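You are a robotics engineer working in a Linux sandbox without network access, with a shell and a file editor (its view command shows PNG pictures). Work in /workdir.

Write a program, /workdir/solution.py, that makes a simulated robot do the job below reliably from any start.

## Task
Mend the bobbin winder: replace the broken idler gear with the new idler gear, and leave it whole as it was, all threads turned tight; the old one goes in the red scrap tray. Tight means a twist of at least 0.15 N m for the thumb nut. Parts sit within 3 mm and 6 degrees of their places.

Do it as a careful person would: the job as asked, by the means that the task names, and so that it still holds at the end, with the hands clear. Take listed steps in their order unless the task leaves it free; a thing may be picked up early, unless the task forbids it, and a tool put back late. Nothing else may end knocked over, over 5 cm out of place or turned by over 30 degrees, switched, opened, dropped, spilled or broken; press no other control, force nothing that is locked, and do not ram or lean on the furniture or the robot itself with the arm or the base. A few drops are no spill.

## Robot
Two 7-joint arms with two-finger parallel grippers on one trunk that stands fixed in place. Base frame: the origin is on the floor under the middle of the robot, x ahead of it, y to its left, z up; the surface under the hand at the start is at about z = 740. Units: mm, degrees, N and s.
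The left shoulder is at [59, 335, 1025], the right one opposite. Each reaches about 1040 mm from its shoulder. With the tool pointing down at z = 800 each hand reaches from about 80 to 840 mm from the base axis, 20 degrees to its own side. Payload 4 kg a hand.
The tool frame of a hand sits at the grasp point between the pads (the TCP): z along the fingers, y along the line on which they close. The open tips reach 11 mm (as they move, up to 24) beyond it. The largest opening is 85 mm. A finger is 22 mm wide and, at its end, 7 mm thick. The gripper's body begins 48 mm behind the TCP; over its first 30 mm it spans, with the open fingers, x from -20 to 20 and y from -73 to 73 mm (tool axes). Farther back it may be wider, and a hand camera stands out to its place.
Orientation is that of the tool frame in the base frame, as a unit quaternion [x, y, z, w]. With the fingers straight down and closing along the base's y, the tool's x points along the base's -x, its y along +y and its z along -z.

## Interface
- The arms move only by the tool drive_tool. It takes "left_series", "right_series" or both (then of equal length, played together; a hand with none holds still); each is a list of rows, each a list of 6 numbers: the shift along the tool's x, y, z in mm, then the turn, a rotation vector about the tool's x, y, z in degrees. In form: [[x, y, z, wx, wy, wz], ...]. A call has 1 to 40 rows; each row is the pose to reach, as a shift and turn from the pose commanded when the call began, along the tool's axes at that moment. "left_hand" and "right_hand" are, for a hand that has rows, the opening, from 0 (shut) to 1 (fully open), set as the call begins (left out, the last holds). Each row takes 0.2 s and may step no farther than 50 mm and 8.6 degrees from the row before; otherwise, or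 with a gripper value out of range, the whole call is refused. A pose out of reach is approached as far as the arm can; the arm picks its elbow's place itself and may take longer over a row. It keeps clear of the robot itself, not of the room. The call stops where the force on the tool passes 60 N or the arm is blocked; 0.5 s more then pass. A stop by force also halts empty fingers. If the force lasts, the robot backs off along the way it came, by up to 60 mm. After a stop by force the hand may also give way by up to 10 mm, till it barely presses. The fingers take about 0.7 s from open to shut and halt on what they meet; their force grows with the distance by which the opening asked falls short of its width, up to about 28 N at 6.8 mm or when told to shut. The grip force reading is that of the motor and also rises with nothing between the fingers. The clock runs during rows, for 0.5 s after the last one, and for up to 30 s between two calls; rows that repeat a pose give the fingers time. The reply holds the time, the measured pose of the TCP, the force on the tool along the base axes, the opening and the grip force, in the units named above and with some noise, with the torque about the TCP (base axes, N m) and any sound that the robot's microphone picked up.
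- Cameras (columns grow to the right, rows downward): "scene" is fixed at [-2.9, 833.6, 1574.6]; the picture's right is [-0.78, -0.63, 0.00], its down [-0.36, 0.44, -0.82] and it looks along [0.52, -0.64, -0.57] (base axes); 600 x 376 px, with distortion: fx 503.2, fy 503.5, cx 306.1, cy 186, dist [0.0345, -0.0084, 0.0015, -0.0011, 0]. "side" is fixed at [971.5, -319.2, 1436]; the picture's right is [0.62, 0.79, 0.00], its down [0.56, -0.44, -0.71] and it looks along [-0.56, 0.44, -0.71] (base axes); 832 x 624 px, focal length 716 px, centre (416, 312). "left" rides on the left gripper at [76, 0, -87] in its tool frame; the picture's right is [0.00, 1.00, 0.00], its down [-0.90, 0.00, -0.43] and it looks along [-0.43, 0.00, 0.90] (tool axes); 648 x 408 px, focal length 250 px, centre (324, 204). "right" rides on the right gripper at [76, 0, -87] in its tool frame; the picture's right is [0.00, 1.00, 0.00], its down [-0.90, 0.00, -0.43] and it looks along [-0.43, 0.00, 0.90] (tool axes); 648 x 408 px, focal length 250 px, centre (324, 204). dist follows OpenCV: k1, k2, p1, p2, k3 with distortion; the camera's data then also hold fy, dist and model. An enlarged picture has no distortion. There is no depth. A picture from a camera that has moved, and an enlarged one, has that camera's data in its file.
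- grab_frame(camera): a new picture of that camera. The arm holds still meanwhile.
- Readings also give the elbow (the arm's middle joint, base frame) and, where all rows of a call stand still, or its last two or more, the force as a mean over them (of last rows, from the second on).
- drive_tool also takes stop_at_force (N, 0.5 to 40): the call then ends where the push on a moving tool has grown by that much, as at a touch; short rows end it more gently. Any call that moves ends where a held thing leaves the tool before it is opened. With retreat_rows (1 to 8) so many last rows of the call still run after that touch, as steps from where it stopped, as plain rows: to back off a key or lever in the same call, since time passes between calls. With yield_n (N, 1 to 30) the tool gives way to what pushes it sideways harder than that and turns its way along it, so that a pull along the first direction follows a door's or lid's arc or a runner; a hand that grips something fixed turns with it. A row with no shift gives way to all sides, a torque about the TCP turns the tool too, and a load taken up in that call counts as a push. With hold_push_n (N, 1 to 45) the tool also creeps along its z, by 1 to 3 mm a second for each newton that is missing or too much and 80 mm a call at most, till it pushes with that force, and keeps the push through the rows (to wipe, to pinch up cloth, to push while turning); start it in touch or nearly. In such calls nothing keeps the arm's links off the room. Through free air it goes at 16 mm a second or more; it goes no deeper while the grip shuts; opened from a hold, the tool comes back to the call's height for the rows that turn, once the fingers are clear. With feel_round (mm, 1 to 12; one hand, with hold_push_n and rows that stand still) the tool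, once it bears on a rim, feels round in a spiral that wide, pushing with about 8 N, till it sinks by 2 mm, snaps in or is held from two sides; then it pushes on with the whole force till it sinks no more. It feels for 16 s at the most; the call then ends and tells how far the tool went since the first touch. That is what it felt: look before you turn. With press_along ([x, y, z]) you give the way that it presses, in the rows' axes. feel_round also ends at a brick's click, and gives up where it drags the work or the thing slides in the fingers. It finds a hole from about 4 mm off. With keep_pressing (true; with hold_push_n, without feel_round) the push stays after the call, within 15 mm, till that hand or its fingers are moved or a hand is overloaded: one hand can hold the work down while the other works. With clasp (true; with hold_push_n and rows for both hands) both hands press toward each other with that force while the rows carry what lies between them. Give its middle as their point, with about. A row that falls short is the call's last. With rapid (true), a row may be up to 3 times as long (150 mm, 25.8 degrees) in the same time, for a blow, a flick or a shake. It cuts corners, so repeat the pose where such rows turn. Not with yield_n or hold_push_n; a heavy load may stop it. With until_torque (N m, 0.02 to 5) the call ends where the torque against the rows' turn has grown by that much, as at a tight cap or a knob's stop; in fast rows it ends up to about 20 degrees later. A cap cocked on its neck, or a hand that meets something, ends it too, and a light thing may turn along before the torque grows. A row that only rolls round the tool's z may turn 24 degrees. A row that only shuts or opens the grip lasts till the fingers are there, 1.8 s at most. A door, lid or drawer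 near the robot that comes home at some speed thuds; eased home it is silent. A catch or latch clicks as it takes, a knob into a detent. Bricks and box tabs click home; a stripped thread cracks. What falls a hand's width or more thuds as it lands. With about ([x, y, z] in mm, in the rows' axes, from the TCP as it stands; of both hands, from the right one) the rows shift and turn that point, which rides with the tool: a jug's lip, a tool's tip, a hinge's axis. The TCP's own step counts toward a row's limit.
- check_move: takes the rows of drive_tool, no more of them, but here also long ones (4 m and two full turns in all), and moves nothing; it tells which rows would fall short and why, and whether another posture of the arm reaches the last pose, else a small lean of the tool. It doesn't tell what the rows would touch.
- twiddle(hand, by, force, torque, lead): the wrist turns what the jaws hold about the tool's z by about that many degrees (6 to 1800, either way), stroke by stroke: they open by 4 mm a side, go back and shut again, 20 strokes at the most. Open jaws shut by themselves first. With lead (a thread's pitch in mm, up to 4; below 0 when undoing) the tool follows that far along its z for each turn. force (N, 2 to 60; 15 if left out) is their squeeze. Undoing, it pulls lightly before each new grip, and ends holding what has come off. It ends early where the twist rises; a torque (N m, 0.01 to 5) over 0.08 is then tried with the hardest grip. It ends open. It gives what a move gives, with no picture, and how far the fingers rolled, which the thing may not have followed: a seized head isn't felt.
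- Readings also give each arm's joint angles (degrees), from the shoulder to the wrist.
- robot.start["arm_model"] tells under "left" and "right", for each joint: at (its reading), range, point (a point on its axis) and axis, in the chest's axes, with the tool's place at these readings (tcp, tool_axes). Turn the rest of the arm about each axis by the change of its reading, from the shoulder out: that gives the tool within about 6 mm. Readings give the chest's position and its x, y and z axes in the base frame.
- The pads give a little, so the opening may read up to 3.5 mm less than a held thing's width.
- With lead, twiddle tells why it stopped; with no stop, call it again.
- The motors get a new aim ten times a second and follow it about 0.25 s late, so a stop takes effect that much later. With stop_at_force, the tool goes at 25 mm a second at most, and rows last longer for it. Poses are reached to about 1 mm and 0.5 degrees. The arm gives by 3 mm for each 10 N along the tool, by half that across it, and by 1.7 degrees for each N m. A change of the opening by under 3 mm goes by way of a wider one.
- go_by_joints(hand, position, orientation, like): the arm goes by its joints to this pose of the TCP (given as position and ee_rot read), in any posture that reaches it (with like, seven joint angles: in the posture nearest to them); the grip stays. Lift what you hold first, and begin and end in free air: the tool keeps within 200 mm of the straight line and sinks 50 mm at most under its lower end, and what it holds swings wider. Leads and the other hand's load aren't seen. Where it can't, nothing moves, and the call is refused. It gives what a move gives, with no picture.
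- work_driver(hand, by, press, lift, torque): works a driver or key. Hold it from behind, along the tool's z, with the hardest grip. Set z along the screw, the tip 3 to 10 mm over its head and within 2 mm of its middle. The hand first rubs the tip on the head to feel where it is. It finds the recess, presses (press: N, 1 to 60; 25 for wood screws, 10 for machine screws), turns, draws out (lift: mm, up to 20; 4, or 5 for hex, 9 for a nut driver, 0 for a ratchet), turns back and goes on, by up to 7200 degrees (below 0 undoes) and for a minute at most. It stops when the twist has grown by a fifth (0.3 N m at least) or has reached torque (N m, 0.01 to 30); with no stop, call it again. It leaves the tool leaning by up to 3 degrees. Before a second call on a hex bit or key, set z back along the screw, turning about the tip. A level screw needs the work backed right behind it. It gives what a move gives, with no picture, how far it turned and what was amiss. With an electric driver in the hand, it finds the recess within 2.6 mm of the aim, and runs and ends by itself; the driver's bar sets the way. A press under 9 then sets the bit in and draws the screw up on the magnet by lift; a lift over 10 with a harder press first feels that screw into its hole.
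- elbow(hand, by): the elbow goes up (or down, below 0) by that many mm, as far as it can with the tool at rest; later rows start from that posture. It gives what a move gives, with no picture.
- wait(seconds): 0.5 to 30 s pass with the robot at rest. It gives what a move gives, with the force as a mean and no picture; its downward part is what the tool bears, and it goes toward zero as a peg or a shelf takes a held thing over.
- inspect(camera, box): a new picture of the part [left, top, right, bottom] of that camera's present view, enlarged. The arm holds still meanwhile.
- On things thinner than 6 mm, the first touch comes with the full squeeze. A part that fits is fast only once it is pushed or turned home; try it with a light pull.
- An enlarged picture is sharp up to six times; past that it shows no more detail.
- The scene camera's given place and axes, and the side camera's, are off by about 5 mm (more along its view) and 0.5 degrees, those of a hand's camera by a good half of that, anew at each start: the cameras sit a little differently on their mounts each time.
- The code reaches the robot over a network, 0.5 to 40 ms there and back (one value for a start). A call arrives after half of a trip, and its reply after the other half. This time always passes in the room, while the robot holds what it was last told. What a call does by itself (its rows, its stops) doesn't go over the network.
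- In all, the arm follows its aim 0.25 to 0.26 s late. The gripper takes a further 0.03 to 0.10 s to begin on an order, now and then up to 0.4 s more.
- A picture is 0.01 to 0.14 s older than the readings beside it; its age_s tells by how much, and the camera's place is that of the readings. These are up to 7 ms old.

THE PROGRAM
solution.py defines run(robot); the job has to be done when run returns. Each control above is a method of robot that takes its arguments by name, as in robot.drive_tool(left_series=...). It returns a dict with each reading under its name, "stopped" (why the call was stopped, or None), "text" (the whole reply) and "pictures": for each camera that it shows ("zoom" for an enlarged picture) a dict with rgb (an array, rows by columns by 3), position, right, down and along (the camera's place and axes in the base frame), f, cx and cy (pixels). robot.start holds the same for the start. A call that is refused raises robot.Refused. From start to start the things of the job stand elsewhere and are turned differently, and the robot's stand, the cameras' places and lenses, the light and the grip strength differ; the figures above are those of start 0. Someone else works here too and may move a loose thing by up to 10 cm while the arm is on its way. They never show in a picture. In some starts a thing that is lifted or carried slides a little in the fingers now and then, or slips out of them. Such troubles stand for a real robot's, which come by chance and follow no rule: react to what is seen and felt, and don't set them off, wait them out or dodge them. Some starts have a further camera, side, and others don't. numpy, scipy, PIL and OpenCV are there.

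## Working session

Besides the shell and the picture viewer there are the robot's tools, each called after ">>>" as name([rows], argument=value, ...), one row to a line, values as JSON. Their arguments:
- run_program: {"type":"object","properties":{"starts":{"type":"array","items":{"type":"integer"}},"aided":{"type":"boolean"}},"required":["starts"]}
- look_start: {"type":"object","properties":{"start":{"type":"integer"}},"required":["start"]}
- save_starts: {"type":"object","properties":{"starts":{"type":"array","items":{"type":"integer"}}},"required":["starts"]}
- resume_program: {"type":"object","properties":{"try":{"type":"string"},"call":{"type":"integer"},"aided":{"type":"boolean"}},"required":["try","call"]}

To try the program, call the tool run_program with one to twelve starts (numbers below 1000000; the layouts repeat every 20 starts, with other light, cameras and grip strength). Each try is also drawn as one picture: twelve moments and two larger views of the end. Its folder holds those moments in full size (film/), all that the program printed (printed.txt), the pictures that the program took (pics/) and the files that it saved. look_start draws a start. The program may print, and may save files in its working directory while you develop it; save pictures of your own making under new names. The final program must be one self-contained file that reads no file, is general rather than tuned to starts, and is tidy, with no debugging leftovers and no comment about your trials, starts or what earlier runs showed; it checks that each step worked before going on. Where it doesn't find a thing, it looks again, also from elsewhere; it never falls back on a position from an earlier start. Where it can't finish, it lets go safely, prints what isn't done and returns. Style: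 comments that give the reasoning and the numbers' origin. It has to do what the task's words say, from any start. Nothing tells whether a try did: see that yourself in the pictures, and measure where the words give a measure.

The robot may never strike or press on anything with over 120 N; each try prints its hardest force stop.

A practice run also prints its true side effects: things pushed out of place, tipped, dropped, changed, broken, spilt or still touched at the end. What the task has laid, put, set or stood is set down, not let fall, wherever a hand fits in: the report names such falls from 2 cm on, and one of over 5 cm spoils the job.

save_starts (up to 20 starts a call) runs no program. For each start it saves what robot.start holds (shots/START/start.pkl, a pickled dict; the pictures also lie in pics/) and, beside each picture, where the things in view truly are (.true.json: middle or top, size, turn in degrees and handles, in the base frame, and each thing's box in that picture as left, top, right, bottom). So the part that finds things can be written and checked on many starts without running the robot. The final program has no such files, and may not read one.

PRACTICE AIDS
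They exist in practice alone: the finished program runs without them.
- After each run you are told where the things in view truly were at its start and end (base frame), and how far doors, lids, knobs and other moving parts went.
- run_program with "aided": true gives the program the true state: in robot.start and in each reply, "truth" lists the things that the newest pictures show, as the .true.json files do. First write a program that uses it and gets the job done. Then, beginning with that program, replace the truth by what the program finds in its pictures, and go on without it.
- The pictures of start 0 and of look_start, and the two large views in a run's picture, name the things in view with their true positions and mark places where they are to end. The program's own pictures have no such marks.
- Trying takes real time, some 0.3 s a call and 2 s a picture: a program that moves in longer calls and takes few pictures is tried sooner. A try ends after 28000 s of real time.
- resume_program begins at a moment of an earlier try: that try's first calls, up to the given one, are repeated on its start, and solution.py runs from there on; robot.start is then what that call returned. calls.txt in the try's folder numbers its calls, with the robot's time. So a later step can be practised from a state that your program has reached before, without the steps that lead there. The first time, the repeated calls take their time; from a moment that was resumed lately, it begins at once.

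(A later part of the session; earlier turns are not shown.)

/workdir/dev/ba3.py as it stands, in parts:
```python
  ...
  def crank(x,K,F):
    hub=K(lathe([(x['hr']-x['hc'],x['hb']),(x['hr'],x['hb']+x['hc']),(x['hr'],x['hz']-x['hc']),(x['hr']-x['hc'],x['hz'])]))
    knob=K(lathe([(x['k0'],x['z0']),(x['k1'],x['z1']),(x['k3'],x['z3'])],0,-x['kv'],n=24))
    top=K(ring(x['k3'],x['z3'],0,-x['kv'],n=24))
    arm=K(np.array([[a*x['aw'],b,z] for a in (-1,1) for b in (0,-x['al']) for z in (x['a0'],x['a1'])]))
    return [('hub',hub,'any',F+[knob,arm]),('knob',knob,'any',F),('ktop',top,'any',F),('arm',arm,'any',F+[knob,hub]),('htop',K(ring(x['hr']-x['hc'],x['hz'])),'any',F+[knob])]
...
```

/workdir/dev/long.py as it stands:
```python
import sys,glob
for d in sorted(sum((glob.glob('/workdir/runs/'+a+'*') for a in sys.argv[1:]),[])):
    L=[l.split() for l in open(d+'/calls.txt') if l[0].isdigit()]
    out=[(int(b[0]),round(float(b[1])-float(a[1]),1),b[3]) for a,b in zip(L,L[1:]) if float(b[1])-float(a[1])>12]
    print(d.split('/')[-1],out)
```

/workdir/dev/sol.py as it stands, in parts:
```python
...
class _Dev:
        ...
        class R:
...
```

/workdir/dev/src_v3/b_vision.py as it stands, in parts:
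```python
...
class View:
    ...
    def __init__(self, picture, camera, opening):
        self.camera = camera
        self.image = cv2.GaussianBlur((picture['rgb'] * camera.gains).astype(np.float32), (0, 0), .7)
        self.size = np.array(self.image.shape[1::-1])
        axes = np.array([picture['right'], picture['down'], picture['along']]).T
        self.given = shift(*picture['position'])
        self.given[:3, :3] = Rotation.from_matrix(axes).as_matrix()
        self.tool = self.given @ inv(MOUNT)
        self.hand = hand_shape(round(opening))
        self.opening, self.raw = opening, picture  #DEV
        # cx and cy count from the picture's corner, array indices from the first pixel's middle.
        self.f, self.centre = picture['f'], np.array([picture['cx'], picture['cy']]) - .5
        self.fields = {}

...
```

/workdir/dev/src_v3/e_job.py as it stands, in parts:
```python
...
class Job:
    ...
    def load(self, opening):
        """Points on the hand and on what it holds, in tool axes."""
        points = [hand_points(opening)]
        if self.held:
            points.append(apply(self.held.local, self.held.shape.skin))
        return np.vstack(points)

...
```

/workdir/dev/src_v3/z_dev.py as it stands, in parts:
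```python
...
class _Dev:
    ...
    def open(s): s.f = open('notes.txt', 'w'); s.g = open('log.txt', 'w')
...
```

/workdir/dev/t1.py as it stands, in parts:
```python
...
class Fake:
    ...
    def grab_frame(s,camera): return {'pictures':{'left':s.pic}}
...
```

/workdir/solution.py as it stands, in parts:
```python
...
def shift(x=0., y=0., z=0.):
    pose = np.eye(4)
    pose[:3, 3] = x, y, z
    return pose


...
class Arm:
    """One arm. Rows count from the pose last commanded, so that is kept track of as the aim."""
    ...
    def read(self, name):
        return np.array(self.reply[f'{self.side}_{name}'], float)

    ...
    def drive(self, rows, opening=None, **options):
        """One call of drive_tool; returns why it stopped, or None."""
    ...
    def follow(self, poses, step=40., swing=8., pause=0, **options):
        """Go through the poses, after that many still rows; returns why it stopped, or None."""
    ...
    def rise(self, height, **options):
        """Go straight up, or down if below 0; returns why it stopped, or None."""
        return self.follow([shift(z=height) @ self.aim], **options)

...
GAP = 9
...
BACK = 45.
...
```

>>> run_program(starts=[236,237,238,239,240,241,242,243,244,245,246,247])

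```text
start 236: the program ran to its end; ended at 705 s after 421 calls; force stops 0; side effects: none; picture: runs/050_start236/film.png
truly, at the start (base frame, mm): bobbin winder bed middle [484.0, 196.0, 773.0], turned -98.0 degrees; drive gear middle [489.0, 231.0, 784.0], turned -98.0 degrees; spindle gear middle [478.0, 153.0, 787.0], turned -98.0 degrees; idler gear middle [478.0, 355.0, 751.0], turned -78.0 degrees; bridge plate middle [484.0, 197.0, 790.0], turned -98.0 degrees; thumb nut middle [494.0, 272.0, 802.0], turned -98.0 degrees; thumb nut middle [474.0, 122.0, 802.0], turned -98.0 degrees; crank middle [472.0, 233.0, 820.0], turned -98.0 degrees; broken idler gear middle [482.0, 183.0, 773.0], turned -98.0 degrees; red scrap tray top [573.0, -12.0, 744.0], turned 69.0 degrees; spares dish middle [533.0, 427.0, 748.0], turned -79.0 degrees; scrap tray middle [573.0, -12.0, 748.0], turned -111.0 degrees; bobbin winder leaflet middle [793.0, 189.0, 873.0], turned -79.0 degrees
truly, at the end (base frame, mm): bobbin winder bed middle [483.0, 197.0, 773.0], turned -98.0 degrees; drive gear middle [489.0, 232.0, 784.0], turned -98.0 degrees; spindle gear middle [477.0, 155.0, 787.0], turned -98.0 degrees; idler gear middle [481.0, 185.0, 773.0], turned 159.0 degrees; bridge plate middle [484.0, 199.0, 790.0], turned -98.0 degrees; thumb nut middle [495.0, 274.0, 802.0], turned 134.0 degrees; thumb nut middle [472.0, 123.0, 802.0], turned 90.0 degrees; crank middle [472.0, 234.0, 820.0], turned -98.0 degrees; broken idler gear middle [573.0, -13.0, 755.0], turned -90.0 degrees; red scrap tray top [573.0, -12.0, 744.0], turned 69.0 degrees; spares dish middle [533.0, 427.0, 748.0], turned -79.0 degrees; bobbin winder leaflet middle [793.0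, 189.0, 873.0], turned -79.0 degrees; scrap tray middle [573.0, -12.0, 748.0], turned -111.0 degrees
A thumb nut holds a twist of 0.32 N m.
A thumb nut holds a twist of 0.32 N m.
The bobbin winder is mended.

start 237: the program ran to its end; ended at 711 s after 440 calls; force stops 0; side effects: none; picture: runs/050_start237/film.png
truly, at the start (base frame, mm): bobbin winder bed middle [495.0, 138.0, 773.0], turned -74.0 degrees; drive gear middle [485.0, 171.0, 784.0], turned -74.0 degrees; spindle gear middle [507.0, 97.0, 787.0], turned -74.0 degrees; idler gear middle [302.0, 144.0, 751.0], turned 74.0 degrees; bridge plate middle [495.0, 139.0, 790.0], turned -74.0 degrees; thumb nut middle [473.0, 212.0, 802.0], turned -74.0 degrees; thumb nut middle [516.0, 66.0, 802.0], turned -74.0 degrees; crank middle [469.0, 167.0, 820.0], turned -74.0 degrees; broken idler gear middle [498.0, 125.0, 773.0], turned -74.0 degrees; red scrap tray top [542.0, -137.0, 744.0], turned 81.0 degrees; scrap tray middle [542.0, -137.0, 748.0], turned -99.0 degrees; spares dish middle [459.0, 365.0, 748.0], turned -85.0 degrees; bobbin winder leaflet middle [725.0, 127.0, 873.0], turned -89.0 degrees
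truly, at the end (base frame, mm): bobbin winder bed middle [494.0, 139.0, 773.0], turned -74.0 degrees; drive gear middle [484.0, 174.0, 784.0], turned -75.0 degrees; spindle gear middle [505.0, 98.0, 787.0], turned -74.0 degrees; idler gear middle [497.0, 126.0, 773.0], turned 54.0 degrees; bridge plate middle [494.0, 140.0, 790.0], turned -74.0 degrees; thumb nut middle [473.0, 213.0, 802.0], turned 165.0 degrees; thumb nut middle [514.0, 67.0, 802.0], turned 57.0 degrees; crank middle [468.0, 170.0, 820.0], turned -76.0 degrees; broken idler gear middle [543.0, -136.0, 755.0], turned -60.0 degrees; red scrap tray top [542.0, -137.0, 744.0], turned 81.0 degrees; bobbin winder leaflet middle [725.0, 127.0, 873.0], turned -89.0 degrees; spares dish middle [459.0, 365.0, 748.0], turned -85.0 degrees; scrap tray middle [542.0, -137.0, 748.0], turned -99.0 degrees
A thumb nut holds a twist of 0.31 N m.
A thumb nut holds a twist of 0.29 N m.
The bobbin winder is mended.

start 238: the program ran to its end; ended at 740 s after 432 calls; force stops 0; side effects: none; picture: runs/050_start238/film.png
truly, at the start (base frame, mm): bobbin winder bed middle [467.0, -63.0, 773.0], turned -89.0 degrees; drive gear middle [466.0, -28.0, 784.0], turned -89.0 degrees; spindle gear middle [468.0, -106.0, 787.0], turned -89.0 degrees; idler gear middle [432.0, 98.0, 751.0], turned 0.0 degrees; bridge plate middle [467.0, -62.0, 790.0], turned -89.0 degrees; thumb nut middle [466.0, 14.0, 802.0], turned -89.0 degrees; thumb nut middle [468.0, -138.0, 802.0], turned -89.0 degrees; crank middle [450.0, -29.0, 820.0], turned -89.0 degrees; broken idler gear middle [467.0, -76.0, 773.0], turned -89.0 degrees; red scrap tray top [582.0, -188.0, 744.0], turned 92.0 degrees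; bobbin winder leaflet middle [777.0, 69.0, 873.0], turned -84.0 degrees; spares dish middle [497.0, 310.0, 748.0], turned -90.0 degrees; scrap tray middle [582.0, -188.0, 748.0], turned -88.0 degrees
truly, at the end (base frame, mm): bobbin winder bed middle [466.0, -62.0, 773.0], turned -89.0 degrees; drive gear middle [466.0, -27.0, 784.0], turned -89.0 degrees; spindle gear middle [467.0, -105.0, 787.0], turned -89.0 degrees; idler gear middle [467.0, -75.0, 773.0], turned 1.0 degrees; bridge plate middle [466.0, -62.0, 790.0], turned -89.0 degrees; thumb nut middle [465.0, 15.0, 802.0], turned 143.0 degrees; thumb nut middle [468.0, -137.0, 802.0], turned 50.0 degrees; crank middle [449.0, -28.0, 820.0], turned -88.0 degrees; broken idler gear middle [580.0, -187.0, 755.0], turned -88.0 degrees; red scrap tray top [582.0, -188.0, 744.0], turned 92.0 degrees; scrap tray middle [582.0, -188.0, 748.0], turned -88.0 degrees; bobbin winder leaflet middle [777.0, 69.0, 873.0], turned -84.0 degrees; spares dish middle [497.0, 310.0, 748.0], turned -90.0 degrees
the crank has slid in the fingers; going on from there
A thumb nut holds a twist of 0.35 N m.
A thumb nut holds a twist of 0.29 N m.
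the crank needs a new grip; going on from there
The bobbin winder is mended.

start 239: the program ran to its end; ended at 727 s after 431 calls; force stops 0; side effects: none; picture: runs/050_start239/film.png
truly, at the start (base frame, mm): bobbin winder bed middle [535.0, 119.0, 773.0], turned -128.0 degrees; drive gear middle [556.0, 147.0, 784.0], turned -128.0 degrees; spindle gear middle [509.0, 85.0, 787.0], turned -128.0 degrees; idler gear middle [372.0, 272.0, 751.0], turned 10.0 degrees; bridge plate middle [536.0, 120.0, 790.0], turned -128.0 degrees; thumb nut middle [582.0, 180.0, 802.0], turned -128.0 degrees; thumb nut middle [489.0, 60.0, 802.0], turned -128.0 degrees; crank middle [543.0, 157.0, 820.0], turned -128.0 degrees; broken idler gear middle [527.0, 109.0, 773.0], turned -128.0 degrees; red scrap tray top [532.0, -81.0, 744.0], turned -56.0 degrees; spares dish middle [504.0, 306.0, 748.0], turned -91.0 degrees; scrap tray middle [532.0, -81.0, 748.0], turned 124.0 degrees; bobbin winder leaflet middle [800.0, 60.0, 873.0], turned -95.0 degrees
truly, at the end (base frame, mm): bobbin winder bed middle [534.0, 120.0, 773.0], turned -128.0 degrees; drive gear middle [556.0, 147.0, 784.0], turned -129.0 degrees; spindle gear middle [507.0, 86.0, 787.0], turned -128.0 degrees; idler gear middle [525.0, 109.0, 773.0], turned 0.0 degrees; bridge plate middle [534.0, 120.0, 790.0], turned -128.0 degrees; thumb nut middle [581.0, 180.0, 802.0], turned 86.0 degrees; thumb nut middle [487.0, 61.0, 802.0], turned 7.0 degrees; crank middle [543.0, 157.0, 820.0], turned -128.0 degrees; broken idler gear middle [530.0, -82.0, 755.0], turned -120.0 degrees; red scrap tray top [532.0, -81.0, 744.0], turned -56.0 degrees; spares dish middle [504.0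, 306.0, 748.0], turned -91.0 degrees; bobbin winder leaflet middle [800.0, 60.0, 873.0], turned -95.0 degrees; scrap tray middle [532.0, -81.0, 748.0], turned 124.0 degrees
A thumb nut holds a twist of 0.36 N m.
A thumb nut holds a twist of 0.32 N m.
The bobbin winder is mended.

start 240: the program ran to its end; ended at 749 s after 459 calls; force stops 0; side effects: none; picture: runs/050_start240/film.png
truly, at the start (base frame, mm): bobbin winder bed middle [549.0, 115.0, 773.0], turned -105.0 degrees; drive gear middle [558.0, 149.0, 784.0], turned -105.0 degrees; spindle gear middle [537.0, 74.0, 787.0], turned -105.0 degrees; idler gear middle [410.0, 50.0, 751.0], turned -7.0 degrees; bridge plate middle [549.0, 116.0, 790.0], turned -105.0 degrees; thumb nut middle [569.0, 189.0, 802.0], turned -105.0 degrees; thumb nut middle [529.0, 43.0, 802.0], turned -105.0 degrees; crank middle [542.0, 153.0, 820.0], turned -105.0 degrees; broken idler gear middle [545.0, 103.0, 773.0], turned -105.0 degrees; red scrap tray top [585.0, -157.0, 744.0], turned 100.0 degrees; scrap tray middle [585.0, -157.0, 748.0], turned -80.0 degrees; spares dish middle [533.0, 362.0, 748.0], turned -101.0 degrees; bobbin winder leaflet middle [782.0, 143.0, 873.0], turned -86.0 degrees
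truly, at the end (base frame, mm): bobbin winder bed middle [548.0, 116.0, 773.0], turned -105.0 degrees; drive gear middle [557.0, 150.0, 784.0], turned -105.0 degrees; spindle gear middle [537.0, 75.0, 787.0], turned -105.0 degrees; idler gear middle [545.0, 103.0, 773.0], turned -143.0 degrees; bridge plate middle [548.0, 116.0, 790.0], turned -105.0 degrees; thumb nut middle [568.0, 190.0, 802.0], turned 109.0 degrees; thumb nut middle [528.0, 44.0, 802.0], turned 49.0 degrees; crank middle [541.0, 154.0, 820.0], turned -104.0 degrees; broken idler gear middle [574.0, -141.0, 755.0], turned 29.0 degrees; red scrap tray top [585.0, -157.0, 744.0], turned 100.0 degrees; bobbin winder leaflet middle [782.0, 143.0, 873.0], turned -86.0 degrees; spares dish middle [533.0, 362.0, 748.0], turned -101.0 degrees; scrap tray middle [585.0, -157.0, 748.0], turned -80.0 degrees
the bridge plate needs a new grip; going on from there
A thumb nut holds a twist of 0.37 N m.
A thumb nut holds a twist of 0.37 N m.
The bobbin winder is mended.

start 241: the program ran to its end; ended at 747 s after 446 calls; force stops 0; side effects: none; picture: runs/050_start241/film.png
truly, at the start (base frame, mm): bobbin winder bed middle [464.0, 72.0, 773.0], turned -61.0 degrees; drive gear middle [447.0, 103.0, 784.0], turned -61.0 degrees; spindle gear middle [484.0, 34.0, 787.0], turned -61.0 degrees; idler gear middle [308.0, 207.0, 751.0], turned -27.0 degrees; bridge plate middle [463.0, 73.0, 790.0], turned -61.0 degrees; thumb nut middle [427.0, 139.0, 802.0], turned -61.0 degrees; thumb nut middle [500.0, 6.0, 802.0], turned -61.0 degrees; crank middle [432.0, 95.0, 820.0], turned -61.0 degrees; broken idler gear middle [470.0, 60.0, 773.0], turned -61.0 degrees; red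 scrap tray top [488.0, -193.0, 744.0], turned 81.0 degrees; spares dish middle [410.0, 311.0, 748.0], turned -101.0 degrees; scrap tray middle [488.0, -193.0, 748.0], turned -99.0 degrees; bobbin winder leaflet middle [693.0, 112.0, 873.0], turned -90.0 degrees
truly, at the end (base frame, mm): bobbin winder bed middle [463.0, 73.0, 773.0], turned -62.0 degrees; drive gear middle [446.0, 105.0, 784.0], turned -62.0 degrees; spindle gear middle [483.0, 36.0, 787.0], turned -62.0 degrees; idler gear middle [469.0, 62.0, 773.0], turned -23.0 degrees; bridge plate middle [463.0, 75.0, 790.0], turned -62.0 degrees; thumb nut middle [427.0, 141.0, 802.0], turned 169.0 degrees; thumb nut middle [498.0, 7.0, 802.0], turned -113.0 degrees; crank middle [432.0, 97.0, 820.0], turned -62.0 degrees; broken idler gear middle [487.0, -194.0, 755.0], turned -60.0 degrees; red scrap tray top [488.0, -193.0, 744.0], turned 81.0 degrees; bobbin winder leaflet middle [693.0, 112.0, 873.0], turned -90.0 degrees; spares dish middle [409.0, 311.0, 748.0], turned -101.0 degrees; scrap tray middle [488.0, -193.0, 748.0], turned -99.0 degrees
A thumb nut holds a twist of 0.33 N m.
the fingers missed the thumb nut; going on from there
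A thumb nut holds a twist of 0.36 N m.
The bobbin winder is mended.

start 242: the program ran to its end; ended at 708 s after 415 calls; force stops 0; side effects: none; picture: runs/050_start242/film.png
truly, at the start (base frame, mm): bobbin winder bed middle [388.0, 82.0, 773.0], turned -108.0 degrees; drive gear middle [399.0, 115.0, 784.0], turned -108.0 degrees; spindle gear middle [375.0, 41.0, 787.0], turned -108.0 degrees; idler gear middle [358.0, 296.0, 751.0], turned 100.0 degrees; bridge plate middle [389.0, 82.0, 790.0], turned -108.0 degrees; thumb nut middle [413.0, 155.0, 802.0], turned -108.0 degrees; thumb nut middle [365.0, 10.0, 802.0], turned -108.0 degrees; crank middle [384.0, 120.0, 820.0], turned -108.0 degrees; broken idler gear middle [384.0, 69.0, 773.0], turned -108.0 degrees; red scrap tray top [534.0, -111.0, 744.0], turned 96.0 degrees; scrap tray middle [534.0, -111.0, 748.0], turned -84.0 degrees; spares dish middle [472.0, 371.0, 748.0], turned -103.0 degrees; bobbin winder leaflet middle [719.0, 151.0, 873.0], turned -94.0 degrees
truly, at the end (base frame, mm): bobbin winder bed middle [390.0, 85.0, 773.0], turned -109.0 degrees; drive gear middle [401.0, 118.0, 784.0], turned -109.0 degrees; spindle gear middle [376.0, 45.0, 787.0], turned -109.0 degrees; idler gear middle [386.0, 73.0, 773.0], turned 84.0 degrees; bridge plate middle [389.0, 86.0, 790.0], turned -109.0 degrees; thumb nut middle [415.0, 158.0, 802.0], turned 167.0 degrees; thumb nut middle [365.0, 14.0, 802.0], turned 68.0 degrees; crank middle [385.0, 124.0, 820.0], turned -110.0 degrees; broken idler gear middle [534.0, -112.0, 755.0], turned -90.0 degrees; red scrap tray top [534.0, -111.0, 744.0], turned 96.0 degrees; spares dish middle [472.0, 371.0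, 748.0], turned -104.0 degrees; bobbin winder leaflet middle [719.0, 151.0, 873.0], turned -94.0 degrees; scrap tray middle [534.0, -111.0, 748.0], turned -84.0 degrees
A thumb nut holds a twist of 0.33 N m.
A thumb nut holds a twist of 0.30 N m.
The bobbin winder is mended.

start 243: the program ran to its end; ended at 714 s after 416 calls; force stops 0; side effects: none; picture: runs/050_start243/film.png
truly, at the start (base frame, mm): bobbin winder bed middle [466.0, 69.0, 773.0], turned -97.0 degrees; drive gear middle [470.0, 103.0, 784.0], turned -97.0 degrees; spindle gear middle [460.0, 26.0, 787.0], turned -97.0 degrees; idler gear middle [508.0, 242.0, 751.0], turned 124.0 degrees; bridge plate middle [466.0, 70.0, 790.0], turned -97.0 degrees; thumb nut middle [475.0, 145.0, 802.0], turned -97.0 degrees; thumb nut middle [457.0, -6.0, 802.0], turned -97.0 degrees; crank middle [454.0, 105.0, 820.0], turned -97.0 degrees; broken idler gear middle [464.0, 56.0, 773.0], turned -97.0 degrees; red scrap tray top [420.0, -96.0, 744.0], turned -2.0 degrees; spares dish middle [387.0, 311.0, 748.0], turned -92.0 degrees; scrap tray middle [420.0, -96.0, 748.0], turned 178.0 degrees; bobbin winder leaflet middle [703.0, 57.0, 873.0], turned -81.0 degrees
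truly, at the end (base frame, mm): bobbin winder bed middle [463.0, 71.0, 773.0], turned -97.0 degrees; drive gear middle [468.0, 106.0, 784.0], turned -98.0 degrees; spindle gear middle [457.0, 28.0, 787.0], turned -97.0 degrees; idler gear middle [461.0, 58.0, 773.0], turned 108.0 degrees; bridge plate middle [464.0, 72.0, 790.0], turned -97.0 degrees; thumb nut middle [473.0, 147.0, 802.0], turned 142.0 degrees; thumb nut middle [454.0, -4.0, 802.0], turned 31.0 degrees; crank middle [451.0, 108.0, 820.0], turned -98.0 degrees; broken idler gear middle [420.0, -98.0, 755.0], turned -90.0 degrees; red scrap tray top [420.0, -96.0, 744.0], turned -2.0 degrees; bobbin winder leaflet middle [703.0, 57.0, 873.0], turned -81.0 degrees; scrap tray middle [420.0, -96.0, 748.0], turned 178.0 degrees; spares dish middle [387.0, 311.0, 748.0], turned -92.0 degrees
A thumb nut holds a twist of 0.39 N m.
A thumb nut holds a twist of 0.36 N m.
The bobbin winder is mended.

start 244: the program ran to its end; ended at 745 s after 434 calls; force stops 0; side effects: none; picture: runs/050_start244/film.png
truly, at the start (base frame, mm): bobbin winder bed middle [350.0, 113.0, 773.0], turned -142.0 degrees; drive gear middle [378.0, 134.0, 784.0], turned -142.0 degrees; spindle gear middle [316.0, 86.0, 787.0], turned -142.0 degrees; idler gear middle [499.0, 288.0, 751.0], turned 85.0 degrees; bridge plate middle [351.0, 113.0, 790.0], turned -142.0 degrees; thumb nut middle [411.0, 160.0, 802.0], turned -142.0 degrees; thumb nut middle [291.0, 67.0, 802.0], turned -142.0 degrees; crank middle [368.0, 148.0, 820.0], turned -142.0 degrees; broken idler gear middle [340.0, 105.0, 773.0], turned -142.0 degrees; red scrap tray top [495.0, -71.0, 744.0], turned 101.0 degrees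; bobbin winder leaflet middle [681.0, 180.0, 873.0], turned -95.0 degrees; scrap tray middle [495.0, -71.0, 748.0], turned -79.0 degrees; spares dish middle [421.0, 419.0, 748.0], turned -97.0 degrees
truly, at the end (base frame, mm): bobbin winder bed middle [349.0, 114.0, 773.0], turned -143.0 degrees; drive gear middle [377.0, 135.0, 784.0], turned -143.0 degrees; spindle gear middle [315.0, 88.0, 787.0], turned -143.0 degrees; idler gear middle [338.0, 106.0, 773.0], turned 63.0 degrees; bridge plate middle [349.0, 114.0, 790.0], turned -142.0 degrees; thumb nut middle [410.0, 160.0, 802.0], turned 95.0 degrees; thumb nut middle [289.0, 68.0, 802.0], turned 51.0 degrees; crank middle [367.0, 148.0, 820.0], turned -143.0 degrees; broken idler gear middle [495.0, -71.0, 755.0], turned -126.0 degrees; red scrap tray top [495.0, -71.0, 744.0], turned 101.0 degrees; scrap tray middle [495.0, -71.0, 748.0], turned -79.0 degrees; bobbin winder leaflet middle [681.0, 180.0, 873.0], turned -95.0 degrees; spares dish middle [421.0, 419.0, 748.0], turned -97.0 degrees
A thumb nut holds a twist of 0.32 N m.
A thumb nut holds a twist of 0.33 N m.
the crank needs a new grip; going on from there
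The bobbin winder is mended.

start 245: the program ran to its end; ended at 690 s after 428 calls; force stops 0; side effects: none; picture: runs/050_start245/film.png
truly, at the start (base frame, mm): bobbin winder bed middle [465.0, 49.0, 773.0], turned -89.0 degrees; drive gear middle [465.0, 84.0, 784.0], turned -89.0 degrees; spindle gear middle [466.0, 6.0, 787.0], turned -89.0 degrees; idler gear middle [641.0, 188.0, 751.0], turned -17.0 degrees; bridge plate middle [465.0, 50.0, 790.0], turned -89.0 degrees; thumb nut middle [464.0, 126.0, 802.0], turned -89.0 degrees; thumb nut middle [467.0, -26.0, 802.0], turned -89.0 degrees; crank middle [448.0, 83.0, 820.0], turned -89.0 degrees; broken idler gear middle [466.0, 36.0, 773.0], turned -89.0 degrees; red scrap tray top [613.0, 46.0, 744.0], turned -85.0 degrees; spares dish middle [541.0, 269.0, 748.0], turned -97.0 degrees; scrap tray middle [613.0, 46.0, 748.0], turned 95.0 degrees; bobbin winder leaflet middle [826.0, 41.0, 873.0], turned -87.0 degrees
truly, at the end (base frame, mm): bobbin winder bed middle [466.0, 52.0, 773.0], turned -89.0 degrees; drive gear middle [465.0, 86.0, 784.0], turned -90.0 degrees; spindle gear middle [466.0, 8.0, 787.0], turned -89.0 degrees; idler gear middle [465.0, 38.0, 773.0], turned -12.0 degrees; bridge plate middle [465.0, 52.0, 790.0], turned -89.0 degrees; thumb nut middle [464.0, 129.0, 802.0], turned 179.0 degrees; thumb nut middle [467.0, -23.0, 802.0], turned 87.0 degrees; crank middle [448.0, 86.0, 820.0], turned -89.0 degrees; broken idler gear middle [613.0, 43.0, 755.0], turned -92.0 degrees; red scrap tray top [613.0, 46.0, 744.0], turned -85.0 degrees; scrap tray middle [613.0, 46.0, 748.0], turned 95.0 degrees; spares dish middle [541.0, 269.0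, 748.0], turned -97.0 degrees; bobbin winder leaflet middle [826.0, 41.0, 873.0], turned -87.0 degrees
A thumb nut holds a twist of 0.35 N m.
A thumb nut holds a twist of 0.28 N m.
The bobbin winder is mended.

start 246: the program ran to its end; ended at 703 s after 424 calls; force stops 0; side effects: none; picture: runs/050_start246/film.png
truly, at the start (base frame, mm): bobbin winder bed middle [446.0, 79.0, 773.0], turned -92.0 degrees; drive gear middle [447.0, 114.0, 784.0], turned -92.0 degrees; spindle gear middle [444.0, 36.0, 787.0], turned -92.0 degrees; idler gear middle [450.0, 221.0, 751.0], turned -2.0 degrees; bridge plate middle [446.0, 80.0, 790.0], turned -92.0 degrees; thumb nut middle [449.0, 156.0, 802.0], turned -92.0 degrees; thumb nut middle [443.0, 4.0, 802.0], turned -92.0 degrees; crank middle [431.0, 114.0, 820.0], turned -92.0 degrees; broken idler gear middle [446.0, 66.0, 773.0], turned -92.0 degrees; red scrap tray top [553.0, -162.0, 744.0], turned 78.0 degrees; spares dish middle [470.0, 320.0, 748.0], turned -97.0 degrees; scrap tray middle [553.0, -162.0, 748.0], turned -102.0 degrees; bobbin winder leaflet middle [749.0, 97.0, 873.0], turned -82.0 degrees
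truly, at the end (base frame, mm): bobbin winder bed middle [445.0, 79.0, 773.0], turned -92.0 degrees; drive gear middle [447.0, 113.0, 784.0], turned -92.0 degrees; spindle gear middle [444.0, 36.0, 787.0], turned -92.0 degrees; idler gear middle [444.0, 66.0, 773.0], turned -2.0 degrees; bridge plate middle [445.0, 79.0, 790.0], turned -92.0 degrees; thumb nut middle [448.0, 155.0, 802.0], turned 121.0 degrees; thumb nut middle [442.0, 4.0, 802.0], turned 36.0 degrees; crank middle [430.0, 114.0, 820.0], turned -92.0 degrees; broken idler gear middle [543.0, -161.0, 755.0], turned -98.0 degrees; red scrap tray top [553.0, -162.0, 744.0], turned 78.0 degrees; spares dish middle [470.0, 320.0, 748.0], turned -97.0 degrees; bobbin winder leaflet middle [749.0, 97.0, 873.0], turned -82.0 degrees; scrap tray middle [553.0, -162.0, 748.0], turned -102.0 degrees
the bridge plate has slid in the fingers; going on from there
A thumb nut holds a twist of 0.31 N m.
A thumb nut holds a twist of 0.37 N m.
The bobbin winder is mended.

start 247: the program ran to its end; ended at 741 s after 417 calls; force stops 0; side effects: none; picture: runs/050_start247/film.png
truly, at the start (base frame, mm): bobbin winder bed middle [551.0, 208.0, 773.0], turned -124.0 degrees; drive gear middle [571.0, 237.0, 784.0], turned -124.0 degrees; spindle gear middle [526.0, 173.0, 787.0], turned -124.0 degrees; idler gear middle [622.0, 442.0, 751.0], turned 154.0 degrees; bridge plate middle [551.0, 209.0, 790.0], turned -124.0 degrees; thumb nut middle [594.0, 272.0, 802.0], turned -124.0 degrees; thumb nut middle [508.0, 146.0, 802.0], turned -124.0 degrees; crank middle [557.0, 247.0, 820.0], turned -124.0 degrees; broken idler gear middle [543.0, 197.0, 773.0], turned -124.0 degrees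; red scrap tray top [596.0, -107.0, 744.0], turned 109.0 degrees; spares dish middle [497.0, 410.0, 748.0], turned -90.0 degrees; scrap tray middle [596.0, -107.0, 748.0], turned -71.0 degrees; bobbin winder leaflet middle [786.0, 203.0, 873.0], turned -94.0 degrees
truly, at the end (base frame, mm): bobbin winder bed middle [548.0, 208.0, 773.0], turned -124.0 degrees; drive gear middle [568.0, 236.0, 784.0], turned -124.0 degrees; spindle gear middle [524.0, 172.0, 787.0], turned -124.0 degrees; idler gear middle [541.0, 197.0, 773.0], turned 146.0 degrees; bridge plate middle [548.0, 208.0, 790.0], turned -124.0 degrees; thumb nut middle [591.0, 272.0, 802.0], turned 6.0 degrees; thumb nut middle [507.0, 145.0, 802.0], turned 21.0 degrees; crank middle [554.0, 246.0, 820.0], turned -124.0 degrees; broken idler gear middle [595.0, -107.0, 755.0], turned -120.0 degrees; red scrap tray top [596.0, -107.0, 744.0], turned 109.0 degrees; bobbin winder leaflet middle [786.0, 203.0, 873.0], turned -94.0 degrees; spares dish middle [497.0, 410.0, 748.0], turned -90.0 degrees; scrap tray middle [596.0, -107.0, 748.0], turned -71.0 degrees
A thumb nut holds a twist of 0.31 N m.
A thumb nut holds a twist of 0.38 N m.
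The bobbin winder is mended.
```

```bash
cd /workdir && python3 dev/long.py 050 && cat > dev/ends3.py <<'E'
"""End states as reported by the runs (typed in from the replies): offsets of the parts from their seats on the bed."""
import numpy as np
# start: bed(x,y,yaw) idler(x,y,z) plate(x,y,z,yaw) nut1(x,y,z) nut2(x,y,z) crank(x,y,z,yaw) old(x,y,z) tray(x,y) spindle yaw, drive yaw, bed at start (x,y)
E={236:[483,197,-98,481,185,773,484,199,790,-98,495,274,802,472,123,802,472,234,820,-98,573,-13,755,573,-12,-98,-98,484,196],
237:[494,139,-74,497,126,773,494,140,790,-74,473,213,802,514,67,802,468,170,820,-76,543,-136,755,542,-137,-74,-75,495,138],
238:[466,-62,-89,467,-75,773,466,-62,790,-89,465,15,802,468,-137,802,449,-28,820,-88,580,-187,755,582,-188,-89,-89,467,-63],
239:[534,120,-128,525,109,773,534,120,790,-128,581,180,802,487,61,802,543,157,820,-128,530,-82,755,532,-81,-128,-129,535,119],
240:[548,116,-105,545,103,773,548,116,790,-105,568,190,802,528,44,802,541,154,820,-104,574,-141,755,585,-157,-105,-105,549,115],
241:[463,73,-62,469,62,773,463,75,790,-62,427,141,802,498,7,802,432,97,820,-62,487,-194,755,488,-193,-62,-62,464,72],
242:[390,85,-109,386,73,773,389,86,790,-109,415,158,802,365,14,802,385,124,820,-110,534,-112,755,534,-111,-109,-109,388,82],
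243:[463,71,-97,461,58,773,464,72,790,-97,473,147,802,454,-4,802,451,108,820,-98,420,-98,755,420,-96,-97,-98,466,69],
244:[349,114,-143,338,106,773,349,114,790,-142,410,160,802,289,68,802,367,148,820,-143,495,-71,755,495,-71,-143,-143,350,113],
245:[466,52,-89,465,38,773,465,52,790,-89,464,129,802,467,-23,802,448,86,820,-89,613,43,755,613,46,-89,-90,465,49],
246:[445,79,-92,444,66,773,445,79,790,-92,448,155,802,442,4,802,430,114,820,-92,543,-161,755,553,-162,-92,-92,446,79],
247:[548,208,-124,541,197,773,548,208,790,-124,591,272,802,507,145,802,554,246,820,-124,595,-107,755,596,-107,-124,-124,551,208]}
for s,e in E.items():
    a=np.radians(e[2]); R=np.array([[np.cos(a),-np.sin(a)],[np.sin(a),np.cos(a)]])
    off=lambda i,uv,z: np.linalg.norm(np.r_[np.array(e[i:i+2])-e[:2]-R@uv, e[i+2]-z])
    print(s,'mm off: gear %.1f plate %.1f nuts %.1f %.1f crank %.1f'%(off(3,(13,0),773),off(6,(-1,0),790),off(10,(-77,0),802),off(13,(75,0),802),off(16,(-35,-16.6),820)),
      '| deg: plate %d crank %d spindle %d drive %d'%(e[9]-e[2],e[19]-e[2],e[25]-e[2],e[26]-e[2]),'| old from tray middle %.0f'%np.hypot(e[20]-e[23],e[21]-e[24]),'| winder crept %.1f'%np.hypot(e[0]-e[27],e[1]-e[28]))
E
python3 dev/ends3.py; cat dev/last.py; python3 dev/last.py 050
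```

```text
050_start236 [(2, 15.3, 'go_by_joints')]
050_start237 []
050_start238 []
050_start239 []
050_start240 []
050_start241 []
050_start242 []
050_start243 []
050_start244 [(2, 15.5, 'go_by_joints')]
050_start245 []
050_start246 []
050_start247 [(2, 15.3, 'go_by_joints')]
236 mm off: gear 0.9 plate 1.3 nuts 1.5 0.6 crank 0.6 | deg: plate 0 crank 0 spindle 0 drive 0 | old from tray middle 1 | winder crept 1.4
237 mm off: gear 0.8 plate 0.3 nuts 0.2 0.7 crank 2.0 | deg: plate 0 crank -2 spindle 0 drive -1 | old from tray middle 1 | winder crept 1.4
238 mm off: gear 0.8 plate 1.0 nuts 0.3 0.7 crank 0.7 | deg: plate 0 crank 1 spindle 0 drive 0 | old from tray middle 2 | winder crept 1.4
239 mm off: gear 1.3 plate 1.0 nuts 0.8 0.8 crank 1.0 | deg: plate 0 crank 0 spindle 0 drive -1 | old from tray middle 2 | winder crept 1.4
240 mm off: gear 0.6 plate 1.0 nuts 0.4 0.7 crank 0.1 | deg: plate 0 crank 1 spindle 0 drive 0 | old from tray middle 19 | winder crept 1.4
241 mm off: gear 0.5 plate 1.2 nuts 0.1 0.3 crank 0.9 | deg: plate 0 crank 0 spindle 0 drive 0 | old from tray middle 1 | winder crept 1.4
242 mm off: gear 0.4 plate 1.3 nuts 0.2 0.6 crank 0.9 | deg: plate 0 crank -1 spindle 0 drive 0 | old from tray middle 1 | winder crept 3.6
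243 mm off: gear 0.4 plate 0.9 nuts 0.7 0.6 crank 0.3 | deg: plate 0 crank -1 spindle 0 drive -1 | old from tray middle 2 | winder crept 3.6
244 mm off: gear 0.6 plate 1.0 nuts 0.6 0.9 crank 0.3 | deg: plate 1 crank 0 spindle 0 drive 0 | old from tray middle 0 | winder crept 1.4
245 mm off: gear 1.6 plate 1.4 nuts 0.7 0.3 crank 1.1 | deg: plate 0 crank 0 spindle 0 drive -1 | old from tray middle 3 | winder crept 3.2
246 mm off: gear 0.5 plate 1.0 nuts 1.0 0.4 crank 0.7 | deg: plate 0 crank 0 spindle 0 drive 0 | old from tray middle 10 | winder crept 1.0
247 mm off: gear 0.3 plate 1.0 nuts 0.2 1.2 crank 0.4 | deg: plate 0 crank 0 spindle 0 drive 0 | old from tray middle 1 | winder crept 3.0
"""the last view of the whole winder in each run"""
import sys,glob,cv2,numpy as np
ims=[]
for d in sorted(glob.glob(f'/workdir/runs/{sys.argv[1]}*')):
    P=sorted(glob.glob(d+'/pics/*.png')+glob.glob(d+'/pics/*.jpg'))
    im=cv2.resize(cv2.imread(P[-2]),(432,272)); cv2.putText(im,d[-3:],(4,22),0,.7,(255,0,255),2); ims.append(im)
while len(ims)%3: ims.append(np.zeros_like(ims[0]))
cv2.imwrite('/workdir/dev/last.png',np.vstack([np.hstack(ims[i:i+3]) for i in range(0,len(ims),3)]))
```

View /workdir/runs/050_start241/film.png

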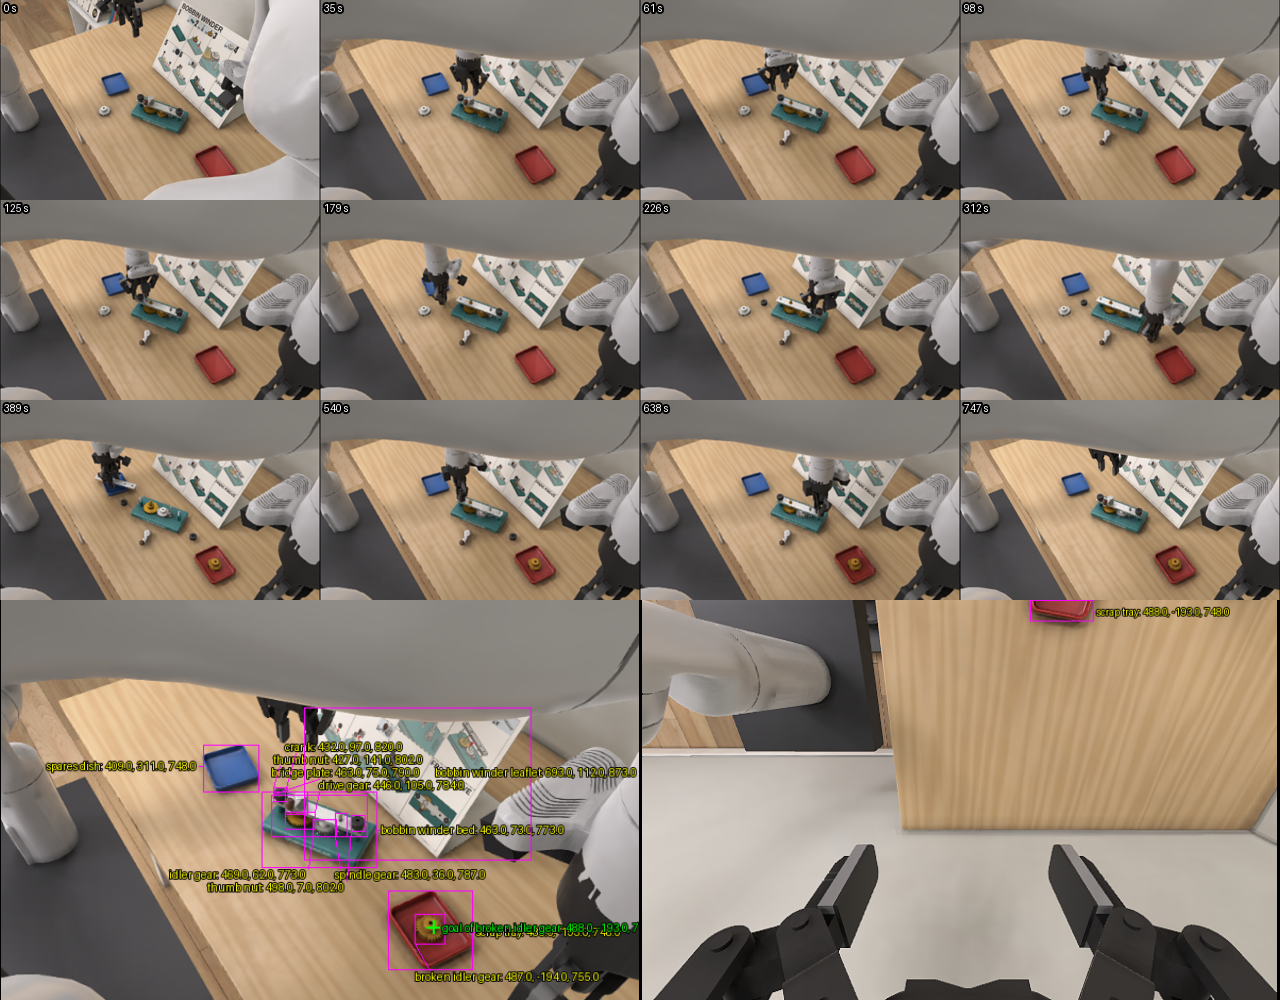

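View /workdir/dev/last.png

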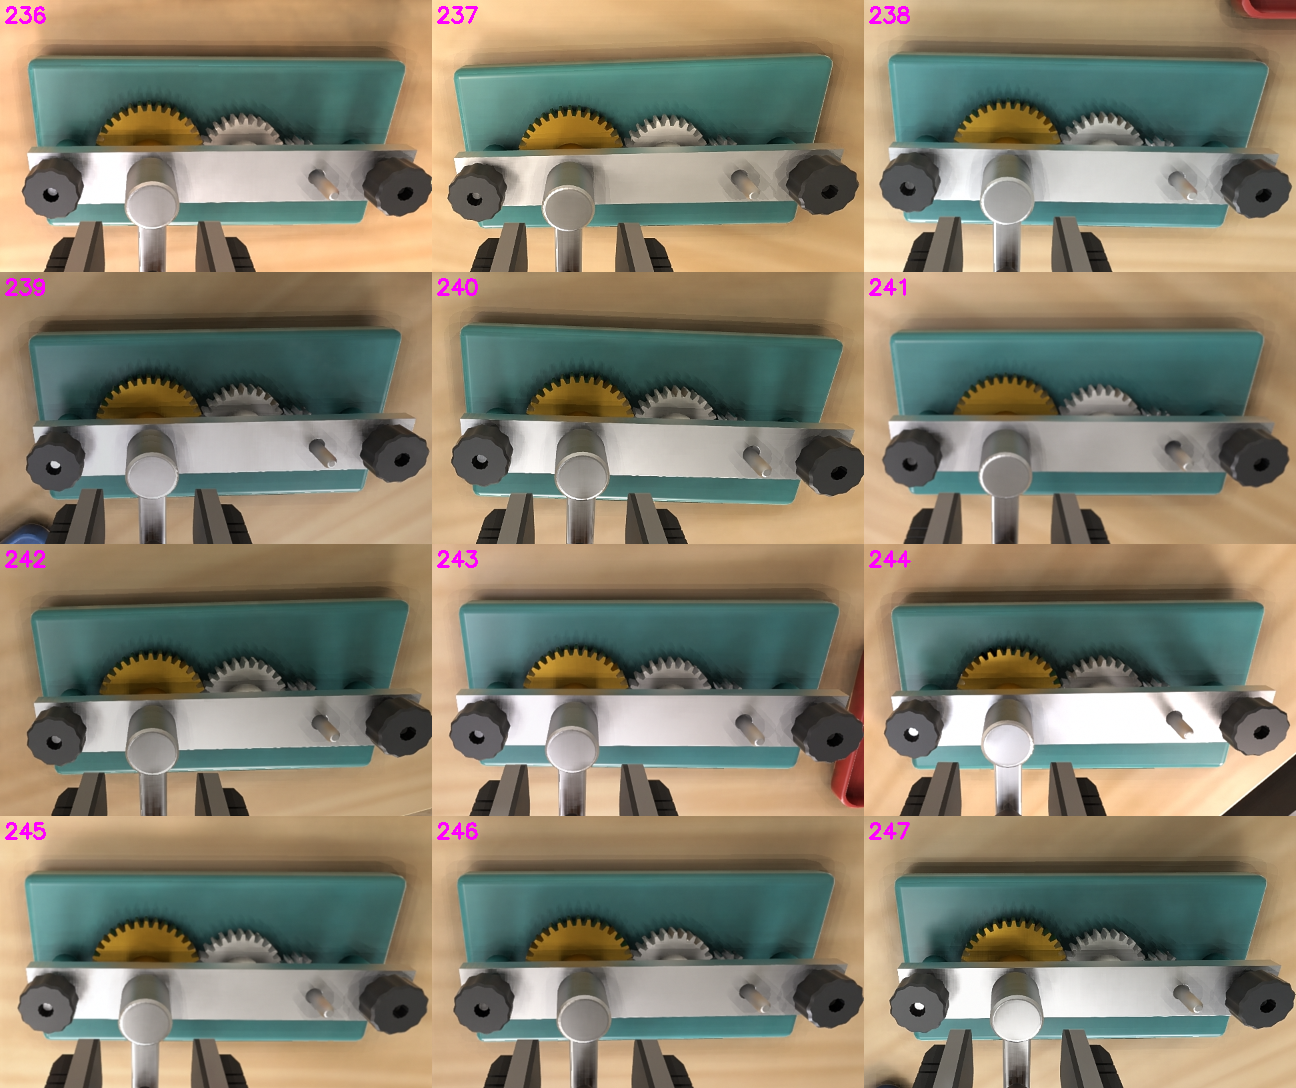

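```bash
cd /workdir && awk '$2>560 && $2<640' runs/050_start241/calls.txt | head -70 | tr '\n' ';'; echo; ls runs/050_start241/pics | tr '\n' ' ' | cut -c1-3000
```

```text
337 560.7 s drive_tool;338 563.4 s drive_tool;339 573.6 s go_by_joints;340 576.7 s drive_tool;341 576.7 s inspect;342 576.8 s grab_frame;343 576.9 s inspect;344 578.4 s drive_tool;345 578.4 s inspect;346 581.8 s drive_tool;347 582.5 s drive_tool;348 583.3 s drive_tool;349 584.0 s drive_tool;350 585.2 s drive_tool;351 585.2 s inspect;352 586.8 s drive_tool;353 593.0 s drive_tool;354 593.0 s inspect;355 593.2 s inspect;356 594.8 s drive_tool;357 595.5 s drive_tool;358 597.4 s drive_tool;359 599.8 s drive_tool;360 599.8 s inspect;361 600.0 s inspect;362 601.2 s drive_tool;363 601.3 s inspect;364 601.5 s inspect;365 603.1 s drive_tool;366 605.5 s drive_tool;367 607.0 s drive_tool;368 607.7 s drive_tool;369 609.7 s drive_tool;370 612.2 s drive_tool;371 614.2 s drive_tool;372 616.2 s drive_tool;373 618.4 s drive_tool;374 621.2 s drive_tool;375 623.2 s drive_tool;376 625.4 s drive_tool;377 627.6 s drive_tool;378 629.6 s drive_tool;379 632.0 s drive_tool;380 634.2 s drive_tool;381 636.2 s drive_tool;382 638.4 s drive_tool;
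000_left.json 000_left.png 000_right.json 000_right.png 000_scene.json 000_scene.png 000_side.json 000_side.png 004_left.json 004_left.png 006_left.json 006_left.png 008_left.json 008_left.png 009_zoom.json 009_zoom.png 010_zoom.json 010_zoom.png 011_zoom.json 011_zoom.png 012_zoom.json 012_zoom.png 018_zoom.json 018_zoom.png 020_zoom.json 020_zoom.png 023_zoom.json 023_zoom.png 025_zoom.json 025_zoom.png 028_left.json 028_left.png 029_zoom.json 029_zoom.png 030_zoom.json 030_zoom.png 031_zoom.json 031_zoom.png 033_zoom.json 033_zoom.png 034_zoom.json 034_zoom.png 042_zoom.json 042_zoom.png 047_zoom.json 047_zoom.png 051_zoom.json 051_zoom.png 053_zoom.json 053_zoom.png 054_zoom.json 054_zoom.png 129_zoom.json 129_zoom.png 133_zoom.json 133_zoom.png 136_zoom.json 136_zoom.png 138_zoom.json 138_zoom.png 139_zoom.json 139_zoom.png 206_zoom.json 206_zoom.png 209_zoom.json 209_zoom.png 213_zoom.json 213_zoom.png 215_zoom.json 215_zoom.png 216_zoom.json 216_zoom.png 221_zoom.json 221_zoom.png 225_zoom.json 225_zoom.png 227_zoom.json 227_zoom.png 230_zoom.json 230_zoom.png 232_zoom.json 232_zoom.png 233_zoom.json 233_zoom.png 236_zoom.json 236_zoom.png 240_zoom.json 240_zoom.png 242_zoom.json 242_zoom.png 245_zoom.json 245_zoom.png 248_zoom.json 248_zoom.png 255_zoom.json 255_zoom.png 258_zoom.json 258_zoom.png 259_zoom.json 259_zoom.png 265_zoom.json 265_zoom.png 266_zoom.json 266_zoom.png 268_zoom.json 268_zoom.png 275_zoom.json 275_zoom.png 278_zoom.json 278_zoom.png 279_zoom.json 279_zoom.png 284_zoom.json 284_zoom.png 285_zoom.json 285_zoom.png 287_zoom.json 287_zoom.png 294_zoom.json 294_zoom.png 297_zoom.json 297_zoom.png 298_zoom.json 298_zoom.png 305_zoom.json 305_zoom.png 306_zoom.json 306_zoom.png 308_zoom.json 308_zoom.png 309_zoom.json 309_zoom.png 374_zoom.json 374_zoom.png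 375_zoom.json 375_zoom.png 377_zoom.json 377_zoom.png 388_zoom.json 388_zoom.png 389_left.json 389_left.png 390_zoom.json 390_zoom.png 392_zoom.json 392_zoom.png 398_zoom.json 398_zoom.png 401_zoom.json 401_zoom.png 402_zoom.json 402_zoom.png 407_zoom.json 407_zoom.png 408_zoom.json 408_zoom.png 410_zoom.json 410_zoom.png 411_zoom.json 411_zoom.png 479_zoom.json 479_zoom.png 480_zoom.json 480_zoom.png 482_zoom.json 482_zoom.png 485_zoom.json 485_zoom.png 488_zoom.json 488_zoom.png 489_zoom.json 489_zoom.png 495_zoom.json 495_zoom.png 496_zoom.json 496_zoom.png 
```

```bash
cd /workdir && python3 - <<'E'
import cv2,numpy as np,json
d='runs/050_start241/pics/'
ims=[]
for n in ['377_zoom','388_zoom','389_left','390_zoom','392_zoom','398_zoom']:
    im=cv2.imread(d+n+'.png'); h,w=im.shape[:2]; s=min(420/w,300/h); im=cv2.resize(im,None,fx=s,fy=s)
    c=np.zeros((300,420,3),np.uint8); c[:im.shape[0],:im.shape[1]]=im
    cv2.putText(c,n,(4,22),0,.7,(255,0,255),2); ims.append(c)
    print(n, json.load(open(d+n+'.json')).get('position'))
cv2.imwrite('dev/m241.png',np.vstack([np.hstack(ims[:3]),np.hstack(ims[3:])]))
E
```

```text
377_zoom [564.9, -39.7, 898.2]
388_zoom [425.0, -84.0, 898.6]
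389_left [424.9, -84.0, 898.6]
390_zoom [424.9, -84.0, 898.6]
392_zoom [366.7, -101.2, 898.7]
398_zoom [363.5, -101.1, 853.5]
```

View /workdir/dev/m241.png

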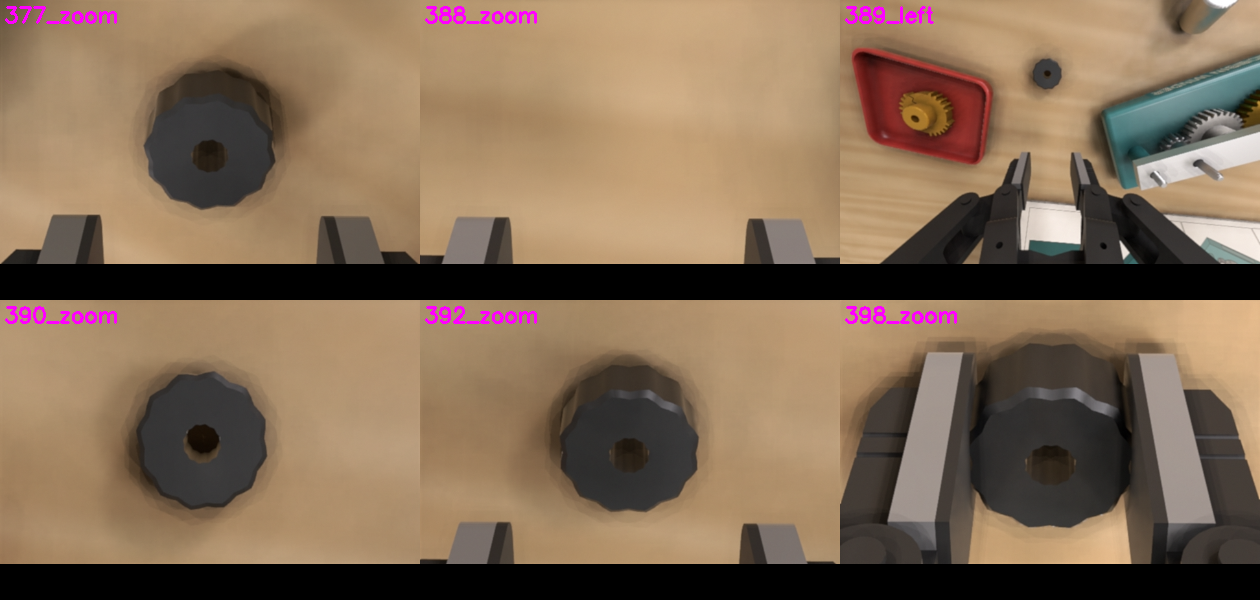

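```bash
cd /workdir && cp dev/final_v3.py solution.py && cat >> solution.py <<'E'


def run(robot):
    arm = Arm(robot, 'left')
    show = lambda tag: print(tag, arm.read('position'), 'F', arm.read('contact_force'), 'aim', arm.aim[:3, 3].round(1), arm.reply['stopped'])
    show('start')
    stopped = arm.drive([np.zeros(6)] * 2, hold_push_n=8, feel_round=4)
    show('felt')
    if not stopped:
        arm.rise(-3, step=1, stop_at_force=.5)
        show('touched')
    arm.follow([arm.aim @ shift(z=-BACK)] * 2, step=15, pause=3, opening=arm.opening + GAP)
    show('let go')
    for t in robot.grab_frame(camera='left').get('truth', []):
        if 'centre' in t and any(k in t['name'] for k in ('bed', 'spindle', 'nut')):
            print('   ', t['name'], t['centre'], t['yaw'], t['tilt'])
E
```

```text
(no output)
```

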